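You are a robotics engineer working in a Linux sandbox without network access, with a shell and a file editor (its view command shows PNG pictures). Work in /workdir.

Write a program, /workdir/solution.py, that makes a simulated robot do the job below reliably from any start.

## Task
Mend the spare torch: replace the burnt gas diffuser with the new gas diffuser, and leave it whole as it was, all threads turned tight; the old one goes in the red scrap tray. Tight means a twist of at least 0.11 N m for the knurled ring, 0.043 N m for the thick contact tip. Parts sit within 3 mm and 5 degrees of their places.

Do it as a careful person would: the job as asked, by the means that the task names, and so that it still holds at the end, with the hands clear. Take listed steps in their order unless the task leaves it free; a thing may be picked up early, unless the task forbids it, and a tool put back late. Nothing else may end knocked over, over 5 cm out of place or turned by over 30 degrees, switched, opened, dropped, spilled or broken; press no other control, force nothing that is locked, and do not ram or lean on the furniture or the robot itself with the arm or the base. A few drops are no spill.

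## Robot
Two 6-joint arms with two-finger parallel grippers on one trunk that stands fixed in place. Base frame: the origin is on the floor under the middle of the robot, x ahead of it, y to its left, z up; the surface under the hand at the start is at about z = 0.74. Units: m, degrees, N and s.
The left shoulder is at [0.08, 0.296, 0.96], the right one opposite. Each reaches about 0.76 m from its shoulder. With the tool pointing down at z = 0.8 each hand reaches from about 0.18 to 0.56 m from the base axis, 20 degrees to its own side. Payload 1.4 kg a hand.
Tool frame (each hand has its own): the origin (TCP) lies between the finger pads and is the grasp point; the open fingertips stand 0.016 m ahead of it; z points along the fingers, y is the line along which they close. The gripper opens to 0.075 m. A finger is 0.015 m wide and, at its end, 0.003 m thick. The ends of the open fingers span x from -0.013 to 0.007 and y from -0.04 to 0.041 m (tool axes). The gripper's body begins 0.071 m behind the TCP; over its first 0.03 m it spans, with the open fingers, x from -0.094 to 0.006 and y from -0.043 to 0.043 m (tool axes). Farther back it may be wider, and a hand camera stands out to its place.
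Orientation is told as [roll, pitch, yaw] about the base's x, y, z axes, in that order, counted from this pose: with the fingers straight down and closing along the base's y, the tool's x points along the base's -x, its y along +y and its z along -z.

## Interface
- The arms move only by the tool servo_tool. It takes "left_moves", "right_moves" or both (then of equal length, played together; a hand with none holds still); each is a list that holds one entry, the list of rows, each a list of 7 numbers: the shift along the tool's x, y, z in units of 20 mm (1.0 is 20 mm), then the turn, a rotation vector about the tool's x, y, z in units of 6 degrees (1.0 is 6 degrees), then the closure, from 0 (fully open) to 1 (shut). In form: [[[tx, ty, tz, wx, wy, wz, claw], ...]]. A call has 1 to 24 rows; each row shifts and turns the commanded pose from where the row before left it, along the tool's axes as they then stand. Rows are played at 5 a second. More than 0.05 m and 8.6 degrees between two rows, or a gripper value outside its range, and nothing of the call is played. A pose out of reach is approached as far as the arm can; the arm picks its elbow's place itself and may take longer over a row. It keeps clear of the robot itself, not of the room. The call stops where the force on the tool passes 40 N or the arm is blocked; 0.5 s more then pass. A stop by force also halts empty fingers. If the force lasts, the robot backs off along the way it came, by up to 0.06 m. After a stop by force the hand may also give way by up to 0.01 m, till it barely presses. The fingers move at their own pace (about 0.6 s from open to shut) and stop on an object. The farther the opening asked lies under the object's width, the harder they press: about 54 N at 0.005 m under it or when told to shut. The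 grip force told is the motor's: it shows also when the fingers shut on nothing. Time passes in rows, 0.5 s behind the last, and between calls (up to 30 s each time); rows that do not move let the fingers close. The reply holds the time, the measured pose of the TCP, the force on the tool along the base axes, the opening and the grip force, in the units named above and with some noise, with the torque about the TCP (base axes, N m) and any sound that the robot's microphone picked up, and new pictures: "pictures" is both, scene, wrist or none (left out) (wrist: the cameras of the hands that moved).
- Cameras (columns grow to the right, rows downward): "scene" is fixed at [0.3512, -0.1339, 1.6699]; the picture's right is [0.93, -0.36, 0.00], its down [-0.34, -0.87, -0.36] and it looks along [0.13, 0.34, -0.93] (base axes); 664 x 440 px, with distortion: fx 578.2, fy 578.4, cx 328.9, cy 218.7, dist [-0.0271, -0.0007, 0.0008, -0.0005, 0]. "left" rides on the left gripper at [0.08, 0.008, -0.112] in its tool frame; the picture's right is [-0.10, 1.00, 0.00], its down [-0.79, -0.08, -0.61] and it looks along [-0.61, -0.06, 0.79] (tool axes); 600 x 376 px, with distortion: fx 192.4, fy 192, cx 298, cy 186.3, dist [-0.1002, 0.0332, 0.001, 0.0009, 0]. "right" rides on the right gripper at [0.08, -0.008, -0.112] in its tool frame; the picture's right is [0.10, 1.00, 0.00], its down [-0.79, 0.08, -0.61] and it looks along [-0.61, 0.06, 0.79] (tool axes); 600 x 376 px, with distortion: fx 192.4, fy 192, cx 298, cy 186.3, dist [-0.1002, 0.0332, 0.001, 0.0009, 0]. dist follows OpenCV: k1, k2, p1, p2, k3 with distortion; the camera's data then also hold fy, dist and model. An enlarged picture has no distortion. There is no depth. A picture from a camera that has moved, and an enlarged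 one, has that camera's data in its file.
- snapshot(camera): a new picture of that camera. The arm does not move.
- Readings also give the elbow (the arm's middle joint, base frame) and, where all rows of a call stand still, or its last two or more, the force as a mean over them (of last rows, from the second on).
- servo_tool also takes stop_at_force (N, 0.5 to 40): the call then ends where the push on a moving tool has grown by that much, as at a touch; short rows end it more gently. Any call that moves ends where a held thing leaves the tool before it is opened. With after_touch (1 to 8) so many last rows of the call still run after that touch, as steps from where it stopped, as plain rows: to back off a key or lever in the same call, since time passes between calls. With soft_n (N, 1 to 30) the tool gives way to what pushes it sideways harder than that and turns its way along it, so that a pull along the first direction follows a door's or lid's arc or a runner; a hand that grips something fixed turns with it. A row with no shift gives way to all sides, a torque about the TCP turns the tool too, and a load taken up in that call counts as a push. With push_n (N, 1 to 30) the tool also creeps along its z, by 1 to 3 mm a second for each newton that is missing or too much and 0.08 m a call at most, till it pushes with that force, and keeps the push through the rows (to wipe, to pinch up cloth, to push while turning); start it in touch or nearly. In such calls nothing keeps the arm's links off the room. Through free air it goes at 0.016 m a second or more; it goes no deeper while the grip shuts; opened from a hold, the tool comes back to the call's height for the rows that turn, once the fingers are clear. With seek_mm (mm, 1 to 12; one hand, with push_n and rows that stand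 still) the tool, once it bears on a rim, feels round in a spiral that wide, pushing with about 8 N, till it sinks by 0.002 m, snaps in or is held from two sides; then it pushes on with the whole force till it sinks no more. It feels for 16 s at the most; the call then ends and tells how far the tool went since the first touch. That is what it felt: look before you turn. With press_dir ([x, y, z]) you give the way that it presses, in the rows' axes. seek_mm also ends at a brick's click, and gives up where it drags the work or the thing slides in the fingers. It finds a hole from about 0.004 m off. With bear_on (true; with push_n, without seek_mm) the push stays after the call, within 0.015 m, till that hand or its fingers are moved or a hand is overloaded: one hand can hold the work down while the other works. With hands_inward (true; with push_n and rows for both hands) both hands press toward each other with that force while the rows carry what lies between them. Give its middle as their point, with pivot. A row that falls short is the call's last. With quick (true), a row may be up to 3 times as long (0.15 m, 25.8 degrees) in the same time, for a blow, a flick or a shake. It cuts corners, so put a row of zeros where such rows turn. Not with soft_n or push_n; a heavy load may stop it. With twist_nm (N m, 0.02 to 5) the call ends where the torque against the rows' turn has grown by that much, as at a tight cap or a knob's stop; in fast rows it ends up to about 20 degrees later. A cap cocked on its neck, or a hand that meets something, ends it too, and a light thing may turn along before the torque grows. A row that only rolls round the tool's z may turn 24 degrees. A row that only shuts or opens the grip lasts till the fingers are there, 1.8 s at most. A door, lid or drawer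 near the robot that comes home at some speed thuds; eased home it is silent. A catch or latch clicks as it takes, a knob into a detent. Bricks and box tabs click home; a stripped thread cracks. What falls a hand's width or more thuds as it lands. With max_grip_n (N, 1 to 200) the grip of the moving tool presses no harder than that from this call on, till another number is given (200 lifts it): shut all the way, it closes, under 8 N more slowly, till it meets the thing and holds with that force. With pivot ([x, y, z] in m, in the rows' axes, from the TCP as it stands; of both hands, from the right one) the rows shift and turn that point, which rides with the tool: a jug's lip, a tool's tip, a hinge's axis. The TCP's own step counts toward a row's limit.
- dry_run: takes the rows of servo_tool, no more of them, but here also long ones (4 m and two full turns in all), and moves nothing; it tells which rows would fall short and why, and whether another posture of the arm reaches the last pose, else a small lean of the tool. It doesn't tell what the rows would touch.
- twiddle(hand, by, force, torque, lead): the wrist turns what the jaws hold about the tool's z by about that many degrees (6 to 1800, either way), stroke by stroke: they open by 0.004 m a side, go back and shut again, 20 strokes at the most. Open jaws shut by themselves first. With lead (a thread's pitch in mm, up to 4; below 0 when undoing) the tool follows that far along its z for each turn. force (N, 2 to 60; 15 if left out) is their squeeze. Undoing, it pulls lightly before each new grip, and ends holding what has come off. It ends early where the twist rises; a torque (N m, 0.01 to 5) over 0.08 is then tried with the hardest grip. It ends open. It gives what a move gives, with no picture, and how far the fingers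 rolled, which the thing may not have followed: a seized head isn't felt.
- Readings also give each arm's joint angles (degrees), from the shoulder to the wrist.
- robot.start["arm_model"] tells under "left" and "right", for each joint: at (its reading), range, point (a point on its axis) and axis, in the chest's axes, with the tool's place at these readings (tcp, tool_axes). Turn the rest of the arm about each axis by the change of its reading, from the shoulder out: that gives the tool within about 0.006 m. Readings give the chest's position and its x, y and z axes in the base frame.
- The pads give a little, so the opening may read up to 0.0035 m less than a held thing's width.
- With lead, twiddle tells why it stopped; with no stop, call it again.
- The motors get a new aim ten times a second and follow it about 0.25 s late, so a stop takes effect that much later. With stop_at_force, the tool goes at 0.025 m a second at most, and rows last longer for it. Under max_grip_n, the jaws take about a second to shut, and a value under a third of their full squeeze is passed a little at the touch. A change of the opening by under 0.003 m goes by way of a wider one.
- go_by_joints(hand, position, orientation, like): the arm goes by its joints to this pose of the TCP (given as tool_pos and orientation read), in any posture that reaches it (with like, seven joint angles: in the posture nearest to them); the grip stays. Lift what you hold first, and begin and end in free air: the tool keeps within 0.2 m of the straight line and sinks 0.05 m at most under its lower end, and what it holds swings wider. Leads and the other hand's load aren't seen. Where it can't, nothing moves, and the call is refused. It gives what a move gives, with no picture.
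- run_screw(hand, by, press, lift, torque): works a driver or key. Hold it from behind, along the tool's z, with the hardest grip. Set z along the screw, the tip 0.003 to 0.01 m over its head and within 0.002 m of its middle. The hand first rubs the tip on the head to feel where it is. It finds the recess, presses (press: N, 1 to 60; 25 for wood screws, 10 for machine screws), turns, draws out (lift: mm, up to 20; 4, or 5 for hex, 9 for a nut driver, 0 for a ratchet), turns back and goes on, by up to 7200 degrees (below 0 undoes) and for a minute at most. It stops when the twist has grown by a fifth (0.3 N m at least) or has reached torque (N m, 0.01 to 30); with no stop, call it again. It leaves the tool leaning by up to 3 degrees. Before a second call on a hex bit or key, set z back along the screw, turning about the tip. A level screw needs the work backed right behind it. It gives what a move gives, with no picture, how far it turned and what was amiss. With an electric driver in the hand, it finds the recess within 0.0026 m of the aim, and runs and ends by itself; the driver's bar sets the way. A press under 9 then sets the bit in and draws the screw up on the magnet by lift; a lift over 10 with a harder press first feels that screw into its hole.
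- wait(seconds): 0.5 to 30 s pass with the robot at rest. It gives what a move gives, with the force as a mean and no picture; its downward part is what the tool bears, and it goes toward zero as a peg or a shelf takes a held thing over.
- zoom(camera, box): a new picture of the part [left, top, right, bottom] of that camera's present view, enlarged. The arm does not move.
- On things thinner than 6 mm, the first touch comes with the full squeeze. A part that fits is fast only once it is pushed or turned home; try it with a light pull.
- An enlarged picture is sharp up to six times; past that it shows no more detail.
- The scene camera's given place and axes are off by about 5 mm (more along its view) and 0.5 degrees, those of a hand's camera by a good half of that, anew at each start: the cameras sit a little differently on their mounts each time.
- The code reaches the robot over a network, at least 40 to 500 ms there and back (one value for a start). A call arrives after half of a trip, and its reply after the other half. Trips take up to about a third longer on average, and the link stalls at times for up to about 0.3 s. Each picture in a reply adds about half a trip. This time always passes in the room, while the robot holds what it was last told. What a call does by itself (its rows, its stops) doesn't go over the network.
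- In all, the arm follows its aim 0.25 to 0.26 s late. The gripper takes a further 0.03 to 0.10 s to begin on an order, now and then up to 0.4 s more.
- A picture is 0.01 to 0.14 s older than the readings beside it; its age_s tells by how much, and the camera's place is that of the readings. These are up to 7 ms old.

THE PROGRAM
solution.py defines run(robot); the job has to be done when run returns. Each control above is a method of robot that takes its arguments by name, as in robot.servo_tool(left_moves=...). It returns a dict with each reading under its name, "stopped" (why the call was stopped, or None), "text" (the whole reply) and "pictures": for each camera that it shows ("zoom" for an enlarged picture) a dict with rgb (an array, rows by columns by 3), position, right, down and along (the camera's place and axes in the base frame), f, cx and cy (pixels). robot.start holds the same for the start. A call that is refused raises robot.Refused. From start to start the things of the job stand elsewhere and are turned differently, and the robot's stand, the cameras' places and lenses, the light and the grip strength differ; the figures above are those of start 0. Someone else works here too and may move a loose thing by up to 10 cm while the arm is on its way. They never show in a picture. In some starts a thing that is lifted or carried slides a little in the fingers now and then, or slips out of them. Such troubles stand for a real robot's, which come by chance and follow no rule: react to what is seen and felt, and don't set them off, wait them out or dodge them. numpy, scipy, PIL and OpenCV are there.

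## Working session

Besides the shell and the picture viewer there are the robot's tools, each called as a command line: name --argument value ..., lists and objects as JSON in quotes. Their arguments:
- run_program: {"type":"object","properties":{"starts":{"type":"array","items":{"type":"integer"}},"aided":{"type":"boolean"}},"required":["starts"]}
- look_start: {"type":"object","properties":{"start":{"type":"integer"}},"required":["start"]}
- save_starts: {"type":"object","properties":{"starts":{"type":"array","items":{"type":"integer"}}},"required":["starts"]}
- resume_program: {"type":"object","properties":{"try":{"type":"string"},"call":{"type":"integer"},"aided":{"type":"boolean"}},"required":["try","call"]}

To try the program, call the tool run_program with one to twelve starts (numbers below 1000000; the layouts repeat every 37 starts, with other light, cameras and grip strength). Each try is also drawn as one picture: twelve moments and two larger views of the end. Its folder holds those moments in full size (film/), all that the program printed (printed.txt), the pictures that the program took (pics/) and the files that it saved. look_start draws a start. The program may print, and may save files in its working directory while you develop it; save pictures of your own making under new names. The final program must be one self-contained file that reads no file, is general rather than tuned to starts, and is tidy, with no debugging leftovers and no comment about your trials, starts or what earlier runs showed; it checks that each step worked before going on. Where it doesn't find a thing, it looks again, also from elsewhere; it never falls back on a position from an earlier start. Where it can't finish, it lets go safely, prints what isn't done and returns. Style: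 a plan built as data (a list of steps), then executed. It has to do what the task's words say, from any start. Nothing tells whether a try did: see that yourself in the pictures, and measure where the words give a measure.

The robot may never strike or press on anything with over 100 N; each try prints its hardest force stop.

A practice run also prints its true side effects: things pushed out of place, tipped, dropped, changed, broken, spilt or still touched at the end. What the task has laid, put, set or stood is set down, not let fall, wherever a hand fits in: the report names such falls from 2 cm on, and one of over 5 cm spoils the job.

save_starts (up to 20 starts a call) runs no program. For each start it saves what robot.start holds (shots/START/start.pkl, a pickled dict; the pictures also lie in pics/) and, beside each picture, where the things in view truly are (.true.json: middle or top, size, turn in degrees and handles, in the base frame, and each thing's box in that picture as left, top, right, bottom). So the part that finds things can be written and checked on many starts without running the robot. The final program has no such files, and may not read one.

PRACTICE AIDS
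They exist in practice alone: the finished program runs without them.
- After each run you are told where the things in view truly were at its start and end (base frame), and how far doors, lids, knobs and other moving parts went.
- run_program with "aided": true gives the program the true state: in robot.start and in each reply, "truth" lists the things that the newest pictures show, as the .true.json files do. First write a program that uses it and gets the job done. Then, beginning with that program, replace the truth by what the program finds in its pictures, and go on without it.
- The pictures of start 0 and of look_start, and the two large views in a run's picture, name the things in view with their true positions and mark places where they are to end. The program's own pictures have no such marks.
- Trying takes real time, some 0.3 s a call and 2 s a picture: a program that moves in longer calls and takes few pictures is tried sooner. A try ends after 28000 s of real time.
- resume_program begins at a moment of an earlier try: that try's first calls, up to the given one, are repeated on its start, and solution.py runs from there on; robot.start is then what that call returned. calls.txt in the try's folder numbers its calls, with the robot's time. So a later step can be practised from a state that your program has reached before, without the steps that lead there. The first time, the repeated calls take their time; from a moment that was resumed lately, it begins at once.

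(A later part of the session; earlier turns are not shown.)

```bash
cd /workdir && cat src/c_parts.py
```

```text
# ---------------------------------------------------------------- round parts

class Part:
    """A round part of the torch, with lengths given in mm.

    section: radius and height of its corners; seat: the height of its foot on the torch;
    hold, width, force: how high above its foot, how wide and how hard it is gripped;
    ledges: the heights where it can catch on its way down the stem, each with the play there;
    turns, twist: the length of its thread and the torque (N m) to which it is tightened."""

    def __init__(self, name, section, seat, hold, width, force, ledges=((91, 0.7),), turns=0, twist=0.0):
        self.name, self.force, self.turns, self.twist = name, force, turns, twist
        self.profile, self.ledges = MM * np.array(section), MM * np.array(ledges)
        self.seat, self.hold, self.width = MM * seat, MM * hold, MM * width
        self.radius, self.height = self.profile.max(0)


STEM_TOP = 0.091
PITCH = 0.001
SLEEVE = [(6.1, 0), (10.1, 0), (10.35, 0.4), (10.35, 21.7), (6.1, 22), (5.4, 21.2), (5.4, 1.4), (6.1, 0)]
NOZZLE = Part("nozzle", [(12.5, 0), (14.3, 0), (14.3, 18), (14, 56), (11, 86), (9, 86), (12.5, 0)],
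              seat=38, hold=20, width=28, force=40, ledges=[(121, 2.5), (87, 1.5), (75, 1.0), (53, 0.7)])
TIP = Part("contact tip", [(0, 0), (1.4, 0), (3, 3), (3, 8), (6, 8.2), (6, 29), (3.4, 37.6), (0.6, 38), (0, 38)],
           seat=83, hold=13, width=12, force=30, turns=4, twist=0.08)
RING = Part("knurled ring", [(5.8, 0), (8.5, 0), (8.9, 0.6), (8.9, 11), (8.3, 12), (6.1, 12), (5.4, 11.1), (5.4, 1.4),
                             (5.8, 0)], seat=75, hold=4, width=17.5, force=32, turns=3, twist=0.15)
BURNT = Part("burnt diffuser", SLEEVE, seat=53, hold=6, width=20.7, force=22)
NEW = Part("new diffuser", SLEEVE, seat=53, hold=6, width=20.7, force=22)


def solid_edges(profile, eye, spacing=0.0012):
    """The visible rims and outline of a body turned from a profile of (radius, height) pairs.

    Returns points, the edges' directions there, and whether each point lies on the outline."""
    bearing, far = np.arctan2(eye[1], eye[0]), np.hypot(*eye[:2])
    points, along = [], []
    for (r0, z0), (r1, z1) in zip(profile, profile[1:]):
        turns = bearing + np.linspace(0, 2 * np.pi, int(2 * np.pi * r0 / spacing), endpoint=False)
        points += [(r0 * np.cos(a), r0 * np.sin(a), z0) for a in turns]
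        along += [(-np.sin(a), np.cos(a), 0) for a in turns]
        touch = (r0 + (r1 - r0) * (eye[2] - z0) / (z1 - z0)) / far if z1 - z0 > 2 * spacing else 1
        for a in bearing + np.array([-1, 1]) * np.arccos(touch) if abs(touch) < 1 else ():
            ends = np.array([(r * np.cos(a), r * np.sin(a), z) for r, z in ((r0, z0), (r1, z1))])
            line = np.linspace(*ends, int((z1 - z0) / spacing) + 1)[1:-1]
            points += list(line)
            along += [unit(ends[1] - ends[0])] * len(line)
    points, along = np.array(points), np.array(along)
    seen = ~pierces(profile, points, unit(eye - points))
    return points[seen], along[seen], ~pierces(profile, points[seen], unit(points[seen] - eye))


def pierces(profile, points, ways):
    """Whether rays from points run through the body."""
    cell, low = 0.0001, profile[:, 1].min() - 0.001
    section = np.zeros((int(np.ptp(profile[:, 1]) / cell) + 20, int(profile[:, 0].max() / cell) + 10), np.uint8)
    section = cv2.erode(cv2.fillPoly(section, [np.int32(np.round((profile - [0, low]) / cell))], 1), np.ones((3, 3)))
    rays = points[:, None] + ways[:, None] * np.geomspace(0.0008, 0.1, 50)[:, None]
    rows = np.round((rays[..., 2] - low) / cell).astype(int).clip(0, len(section) - 1)
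    columns = np.round(np.hypot(rays[..., 0], rays[..., 1]) / cell).astype(int).clip(0, section.shape[1] - 1)
    return section[rows, columns].any(1)


def fit_solid(view, profile, guess, spread, starts=(np.zeros(6),), hidden=None):
    """Fits a round part to the edges in a picture, beginning at the likeliest of some twists of a guess.

    `spread` is the covariance of the twist. Returns the pose and the share of the edges that fit."""
    tones = np.sqrt(cv2.GaussianBlur(view.rgb, (0, 0), 1.0) + 4)
    eye = view.pose[:3, 3]

    def edges(at):
        model, along, _ = solid_edges(profile, carry(inverse(at), eye))
        keep = view.shows(view.project(carry(at, model))) & (True if hidden is None else ~hidden(carry(at, model)))
        model, along = model[keep], along[keep] @ at[:3, :3].T
        return (model, *view.normals(carry(at, model), along, np.cross(carry(at, model) - eye, along)))

    def strength(values):
        pixels = view.project(carry(nudged(guess, values), model))
        inner, outer = view.sample(np.array([pixels - 2 * normal, pixels + 2 * normal]), tones)
        return np.tanh(np.linalg.norm(outer - inner, axis=-1) / 1.5).sum()

    model, _, normal = edges(guess)
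    if len(model) < 20:
        return guess, 0.0
    values = max(starts, key=strength)
    for reach in (8, 4, 3):
        model, pixels, normal = edges(nudged(guess, values))
        offsets, colours, shown = view.profiles(pixels, normal, reach + 3)
        slope = 2 * np.linalg.norm(ndimage.gaussian_filter1d(np.sqrt(colours + 4), 2.0, axis=1, order=1), axis=-1)
        good = shown & (slope > 0.12) & (abs(offsets) <= reach)
        offset, score = best_peaks(offsets, slope, good * np.tanh(slope / 0.6) / (1 + 2 * (offsets / reach) ** 2))
        values, _, miss = fit_edges(lambda v: view.project(carry(nudged(guess, v), model)), values, spread,
                                    pixels + offset[:, None] * normal, normal, 0.3 * score, max(1.2, reach / 3))
    view.found = (pixels + offset[:, None] * normal)[score > 0], model[score > 0], miss[score > 0]  # dev
    return nudged(guess, values), np.mean((score > 0) & (abs(miss) < 1.5))


# ---------------------------------------------------------------- cameras

Block = namedtuple("Block", "x y half_x half_y top yaw", defaults=[0.0])

WORK_AREA = (-0.24, 0.19, -0.36, 0.34)
RED = (0.72, 0.03)


def peaks(grid, score, apart, count):
    """The points of a grid where a score is highest, so many cells apart."""
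    rows, columns = np.nonzero((score == ndimage.maximum_filter(score, 2 * apart + 1)) & (score > 0))
    order = np.argsort(-score[rows, columns])[:count]
    return grid[rows[order], columns[order]]


def find_tray(view):
    grid, colours = view.overhead(WORK_AREA, 0.016, 0.002)
    red = ndimage.binary_opening(likeness(colours, RED) > 0.4, np.ones((3, 3)))
    for middle in peaks(grid, ndimage.gaussian_filter(red * 1.0, 18) - 0.25, 20, 1):
        points = grid[red & (np.linalg.norm(grid - middle, axis=-1) < 0.085)]
        (x, y), size, yaw = cv2.minAreaRect(np.float32(points[:, :2] / MM))
        if 70 < min(size) and max(size) < 140:
            return Block(x * MM, y * MM, *np.where(np.equal(size, max(size)), 0.056, 0.046), 0.028, yaw)
    raise Lost("the red tray is not to be seen")


def white_spots(view):
    """Where small white things may stand."""
    grid, colours = view.overhead(WORK_AREA, 0.016, 0.0015)
    white = np.uint8(colours.min(-1))
    score = ndimage.gaussian_filter(np.maximum(white * 1.0 - cv2.medianBlur(white, 31) - 20, 0), 4)
    return [floor_under(point) for point in peaks(grid, score * ~inside(PLATE, grid), 12, 4)]


class Camera:
    """One of the robot's cameras; `eye` is its pose on the bench."""

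    eye = np.eye(4)

    def __init__(self, robot, name):
        self.robot, self.name = robot, name
        self.lens = View(robot.start["pictures"][name])

    def picture(self, box):
        """An enlarged picture of a part of the view, given in shares of it."""
        box = (np.reshape(box, (2, 2)) * self.lens.size).ravel()
        view = View(self.robot.zoom(camera=self.name, box=[int(round(v)) for v in box])["pictures"]["zoom"])
        view.pose = self.eye
        return view

    def picture_of(self, points):
        pixels = self.lens.project(points, self.eye).reshape(-1, 2) / self.lens.size
        half = np.clip(np.ptp(pixels, axis=0).max() / 2, 1 / 12, 0.5)
        middle = np.clip((pixels.min(0) + pixels.max(0)) / 2, half, 1 - half)
        return self.picture(np.r_[middle - half, middle + half])

    def closeup(self, point, size):
        return self.picture_of(point + size * np.vstack([np.eye(3), -np.eye(3)]))

    def spot(self, part, place, reach, rise=0.0001):
        """Where a standing part's foot is, looked for within `reach` of a place and `rise` of its height."""
        view = self.closeup(place + UP * part.height / 2, part.height / 2 + 0.012 + reach)
        aside, up = (0.0007 * np.arange(-(span // 0.0007), span // 0.0007 + 1) for span in (reach, 2 * rise))
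        starts = [np.array([*shift, 0, 0, 0]) for shift in itertools.product(aside, aside, up)]
        spread = np.diag([reach, reach, rise, 0.1, 0.1, 0.01]) ** 2
        at, share = fit_solid(view, part.profile, frame(origin=place), spread, starts)
        self.note("spot", self.name, part.name, place * 1e3, at[:3, 3] * 1e3, share)  # dev
        if share < 0.25:
            raise Lost("the %s does not stand where it should" % part.name)
        return at[:3, 3]


class Overview(Camera):
    """The fixed camera, which finds the board and with it the bench frame."""

    def __init__(self, robot):
        super().__init__(robot, "scene")
        view = self.picture((0, 0, 1, 1))
        model = level_grid(np.add(BOARD, (-0.03, 0.03, -0.03, 0.03)), 0.0, 0.005)
        pattern = np.float32(inside(BOARD, model) & ~inside(PLATE, model))
        matches = []
        for yaw in range(-40, 41, 2):
            level = pose([0, 0, 0.74 - TABLE], yaw)
            view.pose = inverse(level) @ view.told
            grid, colours = view.overhead((0.05, 1.0, -0.9, 0.9), 0.0, 0.005)
            fit = cv2.matchTemplate(np.float32(likeness(colours, WOOD)), pattern, cv2.TM_CCOEFF)
            best = np.unravel_index(fit.argmax(), fit.shape)
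            matches.append((fit[best] / (pattern.var() * pattern.size), level @ pose(grid[best] - model[0, 0])))
        match, self.bench = max(matches, key=lambda m: m[0])
        if match < 0.35:
            raise Trouble("the board is not to be seen")
        view.pose = inverse(self.bench) @ view.told
        values, _, counts = fit_outline(view, np.zeros(3), np.diag([0.01] * 3 + [0.7] * 3 + [0.002, 0.002, 1]) ** 2, (6, 3, 2))
        self.note("overview", match, self.bench[:3, 3], angles(self.bench), counts, values)  # dev
        self.eye = view.pose
```

```bash
cd /workdir && cat src/d_arm.py
```

```text
# ---------------------------------------------------------------- the arm

JOINTS = [0, 1, 3, 4, 5, 6]
SHOULDER, ELBOW, ROLL = 1, 2, 5
FULL_OPENING = 0.075

# The hand frame sits between the fingertips, with z pointing at the wrist's pitch joint. Upright,
# the hand can spin a part about z while the stiff-running shoulder and elbow stand still.
HAND = frame(rotation([0, 180 + 9.9, 0]), [0.001, 0, 0.016])

STIFFNESS = np.radians([80, 80, 80, 5, 5, 5])           # N m for each degree of lag
GIVE = np.array([0.34, 0.06, 0.03, 0.05, 0.14, 0.07])   # share of a lag that the gears add to it
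DRAG = np.array([0.55, 1.6, 0.8, 1.1, 1.0, 0.85])       # usual lag by friction
LEAN = np.array([0.0, -0.25, -0.2, 0.0, 0.0, 0.0])      # usual lag by weight
DELAY = np.array([0.03, 0.03, 0.03, 0.08, 0.14, 0.2])   # seconds that a joint trails its aim
JUMP = np.array([0.35, 0.55, 0.55, 0.9, 0.7, 0.6])      # a joint that breaks loose goes this far
SCATTER = np.array([0.1, 0.12, 0.15, 0.1, 0.08, 0.15])  # and stops about this far off

# The errors of the arm's readings: joint offsets, sag, passing joint errors, the twist of the
# bench frame, and the plate's x, y and yaw on the board.
OFFSET, SAG, PASSING, BENCH, PLATE_AT = slice(0, 6), slice(6, 12), slice(12, 18), slice(18, 24), slice(24, 27)
ERROR_MEAN = np.r_[np.zeros(6), 0, 1.5, 0, 4, 10, 0, np.zeros(6), 0, 0, 0.005, 0, -1, 0, np.zeros(3)]
ERROR_SIZE = np.r_[0.7, 1, 1, 2, 2, 4, 0.01, 1.5, 1.5, 3, 3, 0.5, 0.06, 0.04, 0.04, 0.1, 0.1, 0.1,
                   0.012, 0.012, 0.005, 0.4, 0.6, 0.7, 0.002, 0.002, 1]

WIDE = (70 / 600, 0.0, 530 / 600, 288 / 376)
FINGERTIPS = (215 / 600, 120 / 376, 385 / 600, 226 / 376)


def read_tool(reply, side):
    roll, pitch, yaw = reply[side + "_orientation"]
    return pose(reply[side + "_tool_pos"], yaw, pitch, roll) @ np.diag([-1.0, 1, -1, 1])


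class Chain:
    """An arm's nominal kinematics in the base frame."""

    def __init__(self, start, side):
        model = start["arm_model"][side]
        self.home, self.limits, self.points, self.axes = (
            np.array(model[key], float)[JOINTS] for key in ("at", "range", "point", "axis"))
        self.chest = frame(np.array(start["chest axes"]).T, start["chest position"])
        u, _, vt = np.linalg.svd(np.array(model["tool_axes"]).T)
        self.tip = frame(u @ vt, model["tcp"])

    def forward(self, joints):
        """The tool's pose, and each joint's axis and a point on it."""
        at, axes, points = self.chest, [], []
        for axis, point, by in zip(self.axes, self.points, joints - self.home):
            axes.append(at[:3, :3] @ axis)
            points.append(carry(at, point))
            turn = rotation(axis * by)
            at = at @ frame(turn, point - turn @ point)
        return at @ self.tip, np.array(axes), np.array(points)

    def levers(self, joints, point=(0, 0, 0)):
        """The twist of a point of the tool for one degree of each joint."""
        tool, axes, points = self.forward(joints)
        return np.c_[np.radians(np.cross(axes, carry(tool, point) - points)), axes].T

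    def joints_for(self, tool, joints):
        for _ in range(8):
            lever = self.levers(joints) * [[300]] * np.array([[1]] * 3 + [[1 / 300]] * 3)
            miss = gap(self.forward(joints)[0], tool) * [300, 300, 300, 1, 1, 1]
            joints = joints + np.linalg.solve(lever.T @ lever + 1e-5 * np.eye(6), lever.T @ miss).clip(-20, 20)
        return joints


class Friction:
    """Learns how far each joint comes to rest behind its aim, by angle and direction."""

    def __init__(self):
        self.stops = [[] for _ in JOINTS]

    def note(self, joint, angle, direction, lag):
        self.stops[joint] = self.stops[joint][-79:] + [(angle, direction, lag - LEAN[joint] - direction * DRAG[joint])]

    def lag(self, joints, directions):
        """Expected lags for rows of joint angles; direction 0 is the middle of the dead band."""
        joints, directions = np.atleast_2d(joints), np.atleast_2d(directions)
        lags = LEAN + directions * DRAG
        for j, stops in enumerate(self.stops):
            if stops:
                angle, direction, surprise = np.array(stops).T

                def likeness(a, d):
                    near = np.exp(-((a[:, None] - angle) / 4) ** 2 / 2)
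                    return 0.04 + 0.04 * near + d[:, None] * direction * (0.06 + 0.01 * near)

                noise = np.diag(0.004 + 0.001 * np.arange(len(stops))[::-1])
                lags[:, j] += likeness(joints[:, j], directions[:, j]) @ np.linalg.solve(
                    likeness(angle, direction) + noise, surprise)
        return lags


class Arm(Camera):
    """One soft arm, steered by its joints and placed by what its camera sees of the board."""

    def __init__(self, robot, side):
        super().__init__(robot, side)
        self.chain, self.friction = Chain(robot.start, side), Friction()
        self.limits = self.chain.limits + [[3, -3], [3, -3], [20, -3], [2, -2], [3, -3], [4, -4]]
        self.errors, self.doubt = ERROR_MEAN.copy(), np.diag(ERROR_SIZE ** 2)
        self.told_mount = self.mount = inverse(read_tool(robot.start, side)) @ self.lens.told
        self.aim = self.joints = self.last_seen = self.chain.home
        self.base, self.reply, self.claw = np.eye(4), robot.start, 0.0

    # -- where the hand is

    def tool_at(self, joints, errors=None):
        errors = self.errors if errors is None else errors
        weight = -np.degrees(self.chain.levers(joints, (-0.03, 0, -0.12))[2])
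        true = joints + errors[OFFSET] + errors[SAG] * weight + errors[PASSING]
        return nudged(np.eye(4), errors[BENCH]) @ self.base @ self.chain.forward(true)[0]

    def hand_at(self, joints):
        return self.tool_at(joints) @ HAND

    def levers(self, joints):
        lever = self.chain.levers(joints, HAND[:3, 3])
        return np.vstack([self.base[:3, :3] @ lever[:3], self.base[:3, :3] @ lever[3:]])

    @property
    def hand(self):
        return self.hand_at(self.joints)

    @property
    def eye(self):
        return self.tool_at(self.joints) @ self.mount

    @property
    def shoulder(self):
        return carry(self.base @ self.chain.chest, self.chain.points[0])

    @property
    def opening(self):
        return self.reply[self.name + "_gripper_width"]

    @property
    def plate(self):
        return self.errors[PLATE_AT]

    def heading(self, place):
        """The yaw that points from the shoulder at a place; there the wrist's roll is centred."""
        x, y = (place - self.shoulder)[:2]
        return np.degrees(np.arctan2(y, x)) + self.errors[ROLL]

    def solve(self, goal, joints=None, free=range(6)):
        """Joint angles for a pose of the hand, and how far they miss it (mm and degrees together)."""
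        joints, free = np.array(self.joints if joints is None else joints), list(free)
        scale = np.array([1e3, 1e3, 1e3, 0.5, 0.5, 0.5])
        for _ in range(30):
            miss = gap(self.hand_at(joints), goal) * scale
            lever = self.levers(joints)[:, free] * scale[:, None]
            before = joints.copy()
            step = np.linalg.solve(lever.T @ lever + 1e-3 * np.eye(len(free)), lever.T @ miss)
            joints[free] += step / max(1, abs(step).max() / 20)
            joints = joints.clip(*self.limits.T)
            if abs(joints - before).max() < 0.01:
                break
        return joints, np.linalg.norm(gap(self.hand_at(joints), goal) * scale)

    # -- talking to the robot

    def hear(self, reply):
        """Takes in a reply: the joints are a blend of their own readings and the tool's."""
        self.reply = reply
        read = np.array(reply[self.name + "_joint angles"])[JOINTS]
        scale = np.array([1e4, 1e4, 1e4, 30, 30, 30])
        lever = self.chain.levers(read) * scale[:, None]
        miss = gap(self.chain.forward(read)[0], read_tool(reply, self.name)) * scale
        read = read + np.linalg.solve(lever.T @ lever + 900 * np.eye(6), lever.T @ miss)
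        self.joints = read - GIVE * np.clip(self.aim - read, -1.2 * DRAG, 1.2 * DRAG)

    def jump(self, tool):
        """Sends the tool to a pose in the base frame, which also makes its aim known exactly."""
        yaw, pitch, roll = angles(tool @ np.diag([-1.0, 1, -1, 1]))
        reply = self.robot.go_by_joints(hand=self.name, position=tool[:3, 3].tolist(),
                                        orientation=[float(roll), float(pitch), float(yaw)])
        self.aim = self.chain.joints_for(tool, np.array(reply[self.name + "_joint angles"])[JOINTS])
        self.hear(reply)

    def slack(self):
        """The middle of each joint's dead band: aimed there, the hand pushes on nothing."""
        return self.joints + self.friction.lag(self.joints, np.zeros(6))[0]

    def reset_aim(self):
        self.jump(self.chain.forward(self.slack())[0])

    def play(self, aims, **options):
        """Plays a list of aims for the joints, five a second."""
        aims = [aim for a, b in zip([self.aim, *aims], aims) for aim in np.linspace(a, b, int(abs(b - a).sum() / 24) + 2)[1:]]
        rows, at = [], self.chain.forward(self.aim)[0]
        for aim in aims:
            goal = self.chain.forward(aim)[0]
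            twist = gap(np.eye(4), inverse(at) @ goal)
            rows.append([*twist[:3] / 0.02, *twist[3:] / 6, self.claw])
            at = goal
        for first in range(0, len(rows), 24):
            part = np.array(rows[first:first + 24]).round(9)
            quick = np.linalg.norm(part[:, :3], axis=1).max() > 2.45 or np.linalg.norm(part[:, 3:6], axis=1).max() > 1.4
            reply = self.robot.servo_tool(**{self.name + "_moves": [part.tolist()]}, **options,
                                          **({"quick": True} if quick else {}))
            self.aim = np.array(aims[first + len(part) - 1])
            self.hear(reply)
            if reply["stopped"] or "out of reach" in reply["text"]:
                short = abs(self.aim - self.joints).max() > 5
                self.reset_aim()
                if reply["stopped"] or short:
                    raise Trouble("a move ended early (%s)" % (reply["stopped"] or "out of reach"))

    def open(self, width):
        self.claw = 1 - width / FULL_OPENING
        self.play([self.aim])

    def shut(self, force):
        self.claw = 1.0
        self.play([self.aim] * 3, max_grip_n=force)

    # -- moving

    def rest(self):
        self.play([self.slack()])

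    def follow(self, path, free=True, hold=2, extra=0.0):
        """Leads the joints along a path, with each aim set ahead by what friction and delay will take."""
        path = np.array(path)
        steps = np.diff(np.vstack([self.joints, path]), axis=0)
        directions, way, turned_at = np.zeros_like(path), np.zeros(6), self.joints.copy()
        for k, joints in enumerate(path):
            ahead = path[min(k + 1, len(path) - 1)]
            onward = np.where((ahead - joints) * steps[k] > 0, ahead, joints)
            way = np.where(abs(onward - turned_at) > 0.35 * JUMP, np.sign(onward - turned_at), way)
            turned_at = np.where((joints - turned_at) * way > 0, joints, turned_at)
            directions[k] = way
        times = 0.2 * np.arange(len(path))
        early = np.transpose([np.interp(times + delay, times, joint) for delay, joint in zip(DELAY, path.T)])
        aims = early + self.friction.lag(path, directions) + extra
        self.play([*aims, *[aims[-1]] * hold])
        last_run = (steps * np.cumprod((directions == way)[::-1], axis=0)[::-1]).sum(0)
        for j in np.flatnonzero(free & (way * last_run > 0.9 * JUMP)):
            self.friction.note(j, self.joints[j], way[j], self.aim[j] - self.joints[j])

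    def line(self, goal, joints=None, stride=0.02, swing=8.0, free=range(6)):
        """A path of joint angles that takes the hand straight to a pose, and its worst miss."""
        joints = self.joints if joints is None else joints
        start, end = (np.r_[at[:3, 3], angles(at)] for at in (self.hand_at(joints), goal))
        length = max(np.linalg.norm((end - start)[:3]) / stride, np.linalg.norm((end - start)[3:]) / swing)
        pace = np.r_[0.5, np.ones(int(length)), 0.5, 0.2] if length > 0.5 else np.ones(2)
        path, worst = [], 0.0
        for share in np.cumsum(pace) / pace.sum():
            values = start + share * (end - start)
            joints, miss = self.solve(pose(values[:3], *values[3:]), joints, free)
            path.append(joints)
            worst = max(worst, miss)
        return path, worst

    def move(self, *goals, stride=0.02, swing=8.0, free=True):
        path = []
        for goal in goals:
            leg, miss = self.line(goal, path[-1] if path else None, stride, swing)
            if miss > 4:
                raise Trouble("a place is out of the %s arm's reach" % self.name)
            path += leg
        self.follow(path, free)

    def settle(self, goal, within=(0.6, 0.6, 0.8), tilt=1.0, point=(0, 0, 0), slant=(0, 0), tries=8):
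        """Brings a point of the hand to where the goal pose has it, within so many mm along x, y, z.

        Joints stick and then jump, but stop at a repeatable lag. So only the few that are needed
        move, and one that has little to go first backs off. `slant` is how far the goal lies aside
        for each unit of height above it. Returns whether it got there."""
        spot = frame(origin=point)
        scale = np.diag(1 / np.r_[np.multiply(within, MM), tilt, tilt, 3.0])
        scale[:2, 2] = -np.diag(scale)[:2] * slant
        for attempt in range(tries + 1):
            miss = scale @ gap(self.hand @ spot, goal @ spot)
            if abs(miss).max() < 1 or attempt == tries:
                return abs(miss).max() < 1
            lever = self.levers(self.joints)
            lever[:3] += np.radians(np.cross(lever[3:].T, self.hand[:3, :3] @ point)).T
            lever = scale @ lever
            choices = []
            for used in itertools.product((0, 1), repeat=6):
                part = lever * used
                step = np.linalg.solve(part.T @ part + 0.02 * np.eye(6), part.T @ miss)
                left = miss - lever @ step
                cost = (left ** 2 + left ** 4).sum() + 0.1 * ((part * SCATTER) ** 2).sum() + 0.03 * sum(used)
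                choices.append((cost + 100 * (abs(left).max() > 0.9), step))
            step = min(choices, key=lambda choice: choice[0])[1]
            short = (abs(step) > 1e-6) & (abs(step) < JUMP)
            away = np.where(np.isin(range(6), (SHOULDER, ELBOW)), np.sign(lever[2]), -np.sign(step))
            back = self.joints + short * (away * 1.2 * JUMP + step * (away * step > 0))
            end = self.joints + step
            to_go = np.linspace(1, 0, int(abs(step).max()) + 4)[1:, None] ** 2
            self.follow([back] * (4 * short.any()) + list(end + to_go * (back - end)))

    # -- looking

    def find_mount(self):
        self.mount = fit_fingers(self.picture(FINGERTIPS), self.told_mount, self.opening)

    def locate(self):
        """Looks at the board and corrects the errors of the readings, as a Kalman filter does."""
        keep = np.ones(len(self.errors))
        keep[PASSING] = 0.8 * np.exp(-abs(self.joints - self.last_seen).sum() / 40)
        self.errors = self.errors * keep
        self.doubt = self.doubt * np.outer(keep, keep) + np.diag((1 - keep ** 2) * ERROR_SIZE ** 2)
        self.doubt[PLATE_AT, PLATE_AT] += np.diag([0.00015, 0.00015, 0.15]) ** 2
        self.last_seen = self.joints
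        view = self.picture(WIDE)
        camera = view.pose
        effect = slopes(lambda e: np.r_[gap(camera, self.tool_at(self.joints, e) @ self.mount), e[PLATE_AT]],
                        self.errors)
        spread = effect @ self.doubt @ effect.T
        sizes, ways = np.linalg.eigh(spread[3:6, 3:6])
        vague = np.sqrt(sizes[-1])
        starts = [np.zeros(3)] if vague < 1.5 else [
            ways @ (np.sqrt(sizes) * k) for k in itertools.product((-1, 0, 1), (-1, 0, 1), (-2, -1, 0, 1, 2))]
        fits = []
        for start in starts:
            view.pose = camera
            values = spread[:, 3:6] @ np.linalg.solve(spread[3:6, 3:6], start)
            fits.append(fit_outline(view, self.plate, spread, (20, 12, 6, 3, 2)[0 if vague > 0.5 else 2:], values))
        view.pose = camera
        values, covariance, counts = fit_outline(view, self.plate, spread, (3, 2), max(fits, key=lambda f: f[2].sum())[0])
        self.note("locate", counts, values * np.r_[[1e3] * 3, 1, 1, 1, 1e3, 1e3, 1], self.plate * [1e3, 1e3, 1])  # dev
        if counts.sum() < 45:
            raise Trouble("the board's edges do not show in the hand's camera")
        gain = self.doubt @ effect.T @ np.linalg.inv(spread)
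        self.errors = self.errors + gain @ values
        self.doubt = self.doubt - gain @ (spread - covariance) @ gain.T
        for _ in range(2):
            left = gap(self.tool_at(self.joints) @ self.mount, view.pose)
            self.errors = self.errors + gain @ np.r_[left, 0, 0, 0]
        return view
```

```bash
cd /workdir && cat src/e_hand.py
```

```text
# ---------------------------------------------------------------- handling parts

SPINNERS = (0, 3, 4, 5)
SWEEP = 100
GAPE = 0.018

# Points of the hand in the tool frame; on a finger, y counts from its pad.
FINGER_HULL = MM * np.array([(5, 3, 16), (-5, 3, 16), (6, 6, 0), (-19, 4, 0), (6, 12, -24), (-45, 8, -24),
                             (6, 20, -50), (-70, 14, -50)])
BODY_HULL = MM * np.array([*itertools.product((-94, -60, -27, 6), (-43, -15, 15, 43), [-71]),
                           *itertools.product((55, 80, 105), (-30, 0, 30), [-88])])


def distances(points, blocks):
    """How far the nearest of some blocks is from each point."""
    away = [np.full(points.shape[:-1], 1.0)]
    for block in blocks:
        x, y, z = np.moveaxis(carry(inverse(pose([block.x, block.y, block.top], block.yaw)), points), -1, 0)
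        away.append(np.max([abs(x) - block.half_x, abs(y) - block.half_y, z], axis=0))
    return np.min(away, axis=0)


class Hand(Arm):
    """An arm that handles round parts.

    `grip` is the pose in the hand of the part held or aimed at, `turn` the hand's yaw from its heading."""

    part, grip, turn = None, np.eye(4), 0.0
    calibrated = parked = False

    # -- choosing poses

    @property
    def foot(self):
        return (self.hand @ self.grip)[:3, 3]

    def on_stem(self, height):
        return np.r_[self.plate[:2], height]

    def reaches(self, goal):
        return self.solve(goal)[0][ELBOW] > 35

    def eased(self, goal, grip=np.eye(4)):
        """The hand's pose that has what it grips at a goal, leaning outward as far as the arm needs."""
        axis = pose([0, 0, 0], self.heading(goal[:3, 3]))[:3, 1]
        for lean in range(0, 46):
            leaning = nudged(goal, np.r_[0, 0, 0, -lean * axis]) @ inverse(grip)
            if self.reaches(leaning):
                return leaning
        raise Trouble("a place is out of the %s arm's reach" % self.name)

    def holding(self, place):
        """The hand's pose that has the part upright with its foot at a place."""
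        return self.eased(pose(place, self.heading(place) + self.turn), self.grip)

    def best_turn(self, part, grip, place, blocks):
        """The turn that leaves the hand most room at a place, after how good it is."""
        hull = np.vstack([BODY_HULL, *((FINGER_HULL + [0, (part.width + GAPE) / 2, 0]) * [1, s, 1] for s in (-1, 1))])
        blocks = [b for b in blocks if b.top > place[2] + 0.003 and distances(place * [1, 1, 0], [b]) > 0]
        choices = []
        for turn in range(-90, 91, 10):
            goal = pose(place, self.heading(place) + turn) @ inverse(grip)
            room = distances(carry(goal @ inverse(HAND), hull), blocks).min()
            choices.append((min(room / MM, 12) - abs(turn) / 20, turn, shifted(goal, 0.01 * UP)))
        choices.sort(key=lambda choice: -choice[0])
        return next(((merit, turn) for merit, turn, goal in choices if self.reaches(goal)), (-np.inf, 0))

    def best_grip(self, part, places, blocks):
        """The grip that has reach and room at all places with the least lean, after how good it is."""
        choices = []
        for lean in (0, 2, 4, 6, 8, 11, 14, 18, 22)[4 * (part is NOZZLE):]:
            grip = inverse(pose(part.hold * UP, 0, -lean))
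            choices.append((min(self.best_turn(part, grip, place, blocks)[0] for place in places) - lean / 6, grip))
        return max(choices, key=lambda choice: choice[0])

    # -- going about

    def park(self, heading=None):
        """Folds the arm to its side, out of the fixed camera's way."""
        if self.calibrated and not self.parked:
            self.move(self.eased(shifted(self.hand, UP * max(0.17 - self.hand[2, 3], 0))))
        heading = {"left": 60, "right": -80}[self.name] if heading is None else heading
        shoulder = carry(self.chain.chest, self.chain.points[0])
        self.jump(pose([*shoulder[:2], 1.0], heading) @ pose([0.18, 0, 0]) @ np.diag([-1.0, 1, -1, 1]))
        self.parked = True

    def travel(self, goal, height):
        """Goes up, across and down to a pose, with fingers and part above a height on the way."""
        if self.parked:
            self.park(heading=0)
            self.parked = False
        top = height + (self.part.hold if self.part else 0)
        if self.hand[2, 3] < top - 0.003:
            self.move(self.eased(shifted(self.hand, UP * (top - self.hand[2, 3]))), stride=0.012)
        self.reset_aim()
        self.move(self.eased(shifted(goal, UP * max(top - goal[2, 3], 0))), self.eased(goal))

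    def calibrate(self):
        """Learns from pictures where the camera sits on the hand and how the arm's readings err."""
        side = np.sign(self.shoulder[1])
        for x, y in ((-0.06, 0.17 * side), (-0.01, 0.24 * side), (-0.01, 0.13 * side), (-0.06, -0.13 * side)):
            self.travel(pose([x, y, 0.14], 0, 5), 0.17)
            try:
                self.find_mount()
                break
            except Trouble as trouble:
                print("Looking again, since %s." % trouble)
        else:
            raise Trouble("the %s camera's place on the hand is not known" % self.name)
        self.note("mount", gap(self.told_mount, self.mount) * [1e3, 1e3, 1e3, 1, 1, 1])  # dev
        self.locate()
        place = np.array([-0.04, 0.04 * side, 0.16])
        for turn in (50, -50):
            self.travel(pose(place, self.heading(place) + turn, -8), 0.16)
            self.locate()
        self.note("errors", self.errors)  # dev
        self.calibrated = True

    def approach(self, place, within=(0.9, 0.9, 1.0), slant=(0, 0)):
        """Brings the part's foot to a place, within so many mm, as confirmed by the camera."""
        self.locate()
        for _ in range(3):
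            if self.settle(self.holding(place), within, 1.4, self.grip[:3, 3], slant, tries=0):
                break
            self.settle(self.holding(place), np.multiply(within, 0.85), 1.1, self.grip[:3, 3], slant)
            self.locate()
        self.tell("approached", place * 1e3)  # dev

    def slide(self, place, stride=0.004):
        """Moves the part's foot to a place, in touch with whatever guides or stops it."""
        self.move(self.holding(place), stride=stride, free=False)
        self.tell("slid", place * 1e3)  # dev

    def heave(self, by):
        """Lifts or lowers the hand by the shoulder alone, along a known arc; returns how far it went."""
        before = self.hand[2, 3]
        end = self.joints + np.eye(6)[SHOULDER] * by / self.levers(self.joints)[2, SHOULDER]
        self.follow(np.linspace(self.joints, end, 7)[1:], free=False, hold=3)
        self.tell("heaved", by * 1e3, (self.hand[2, 3] - before) * 1e3)  # dev
        return self.hand[2, 3] - before

    # -- gripping

    def grasp(self, part, place):
        """Shuts the fingers on a part that stands at a place."""
        self.rest()
        self.shut(part.force)
        self.part = part
        self.feel()
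        self.locate()
        self.grip = inverse(self.hand) @ pose(place, angles(self.hand)[0])
        self.tell("grasped")  # dev

    def feel(self):
        if not -3 * MM < self.opening - self.part.width < 1.5 * MM:
            raise Lost("the %s is not in the fingers" % self.part.name)

    def inspect(self):
        """Looks how the part sits in the fingers."""
        self.feel()
        part = self.part
        view = self.closeup(carry(self.hand @ self.grip, UP * part.height / 2), part.height / 2 + 0.012)
        view.pose = inverse(HAND) @ self.mount
        guess = pose(self.grip[:3, 3] * [1, 0, 1], 0, angles(self.grip)[1])
        fits = []
        for heights, rise in (([0], 0.0001), (np.arange(-8, 3.0), 0.003)):
            starts = [np.array([x * MM, 0, z * MM, 0, tilt, 0])
                      for x, z, tilt in itertools.product(np.arange(-5, 5.1, 0.5), heights, range(-9, 10, 3))]
            fits.append(fit_solid(view, part.profile, guess, np.diag([0.003, 0.0005, rise, 1, 4, 0.01]) ** 2, starts))
        (firm, firm_share), (slid, slid_share) = fits
        self.note("inspect", part.name, show(self.grip), show(firm), firm_share, show(slid), slid_share)  # dev
        self.grip = slid if slid_share > firm_share + 0.06 else firm

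    def release(self):
        self.rest()
        self.open(self.part.width + GAPE)
        self.part = None

    # -- fitting

    def wiggle(self):
        """Rocks the soft wrist, so that a part that bears on a chamfer slides off it."""
        turns = np.radians(np.arange(0, 900, 45))
        sway = np.outer(3.0 * np.sin(turns), np.eye(6)[3]) + np.outer(2.0 * np.cos(turns), np.eye(6)[4])
        self.play([*(self.aim + sway), *[self.aim] * 2])
        self.tell("wiggled")  # dev

    def enter(self, mouth, play):
        """Leads the part's foot down past a mouth that leaves it some play."""
        lever = self.levers(self.solve(self.holding(mouth))[0])[:3, SHOULDER]
        way = lever / lever[2]
        if self.foot[2] > mouth[2] + 0.01:
            self.slide(mouth + 0.006 * UP, stride=0.006)
        for _ in range(6):
            self.approach(mouth + 0.004 * way, (play / MM, play / MM, 2.0), way[:2])
            self.heave(mouth[2] - 0.007 - self.foot[2])
            if self.foot[2] > mouth[2] - 0.0025:
                self.wiggle()
            self.locate()
            if self.foot[2] < mouth[2] - 0.0025:
                return
            self.slide(mouth + 0.006 * UP)
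            self.inspect()
        raise Trouble("the %s does not go into its place" % self.part.name)

    def set_down(self, place):
        """Lowers the part toward a place and on, until something bears it."""
        if self.foot[2] > place[2] + 0.005:
            self.slide(place + 0.002 * UP)
        for _ in range(8):
            before = self.foot[2]
            self.slide(np.r_[place[:2], before - 0.006])
            if self.foot[2] > before - 0.002:
                return
        raise Trouble("nothing bears the %s" % self.part.name)

    # -- threads

    def spin(self, turn, swing=16.0, hold=2, extra=0.0):
        """Spins the hand about the stem to a turn, while shoulder and elbow stand still."""
        path = [self.joints]
        middle = self.on_stem(self.hand[2, 3])
        offset = frame(origin=self.grip[:3, 3] * [1, 1, 0])
        for between in np.linspace(self.turn, turn, int(abs(turn - self.turn) / swing) + 2)[1:]:
            path.append(self.solve(pose(middle, self.heading(middle) + between) @ inverse(offset), path[-1], SPINNERS)[0])
        self.follow(path[1:], free=self.part is None, hold=hold, extra=extra)
        self.turn = turn
        self.tell("spun", turn, self.aim[ROLL] - self.joints[ROLL])  # dev

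    def regrip(self, turn, turns_out):
        """Lets a threaded part go, spins back to a turn and grips the part again."""
        part = self.part
        self.release()
        self.grip = pose(-part.hold * UP)
        self.spin(turn)
        self.approach(self.on_stem(part.seat + PITCH * np.clip(turns_out, 0, part.turns)), (2.0, 2.0, 1.3))
        self.shut(part.force)
        self.part = part
        self.feel()

    def comes_off(self):
        """Pulls lightly at the part, and tells whether it came up."""
        return self.heave(0.008) > 0.003

    def unscrew(self):
        for stroke in range(1, 15):
            self.spin(SWEEP)
            turns = stroke * 2 * SWEEP / 360
            if turns > self.part.turns - 1 and self.comes_off():
                return
            self.regrip(-SWEEP, turns)
        raise Trouble("the %s does not come off its thread" % self.part.name)

    def start_thread(self):
        """Turns the part into its thread under a light push from the shoulder."""
        push = np.eye(6)[SHOULDER] * (DRAG[SHOULDER] + 0.6)
        for _ in range(3):
            self.spin(-SWEEP, swing=10, extra=push)
            if not self.comes_off():
                return
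            self.spin(SWEEP)
            self.enter(self.on_stem(STEM_TOP), self.part.ledges[-1, 1])
            self.set_down(self.on_stem(self.part.seat + PITCH * self.part.turns))
        raise Trouble("the %s does not take its thread" % self.part.name)

    def tighten(self):
        """Screws the part in, in short steps, until the wrist feels its twist on top of the running torque."""
        part, torques, turns = self.part, [0.05] * 4, 0.0
        while turns < part.turns + 2:
            if self.turn <= -SWEEP:
                self.regrip(SWEEP, part.turns - turns)
            step = min(4 if torques[-1] - np.median(torques) > 0.04 else 15, self.turn + SWEEP + 4)
            self.spin(self.turn - step, swing=8, hold=0)
            turns += step / 360
            torques.append(self.reply[self.name + "_ft_torque"][2])
            if min(torques[-2:]) - np.median(torques) >= part.twist:
                self.note("tight", turns, np.median(torques), torques[-8:])  # dev
                return
        raise Trouble("the %s does not get tight" % part.name)

    def press_home(self):
        """Presses the part down, harder each time, until it snaps in."""
        for depth in np.arange(0.012, 0.055, 0.007):
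            self.slide(self.on_stem(self.part.seat - depth), stride=0.006)
            if "snap" in self.reply["text"] or self.foot[2] < self.part.seat + 0.001:
                return
```

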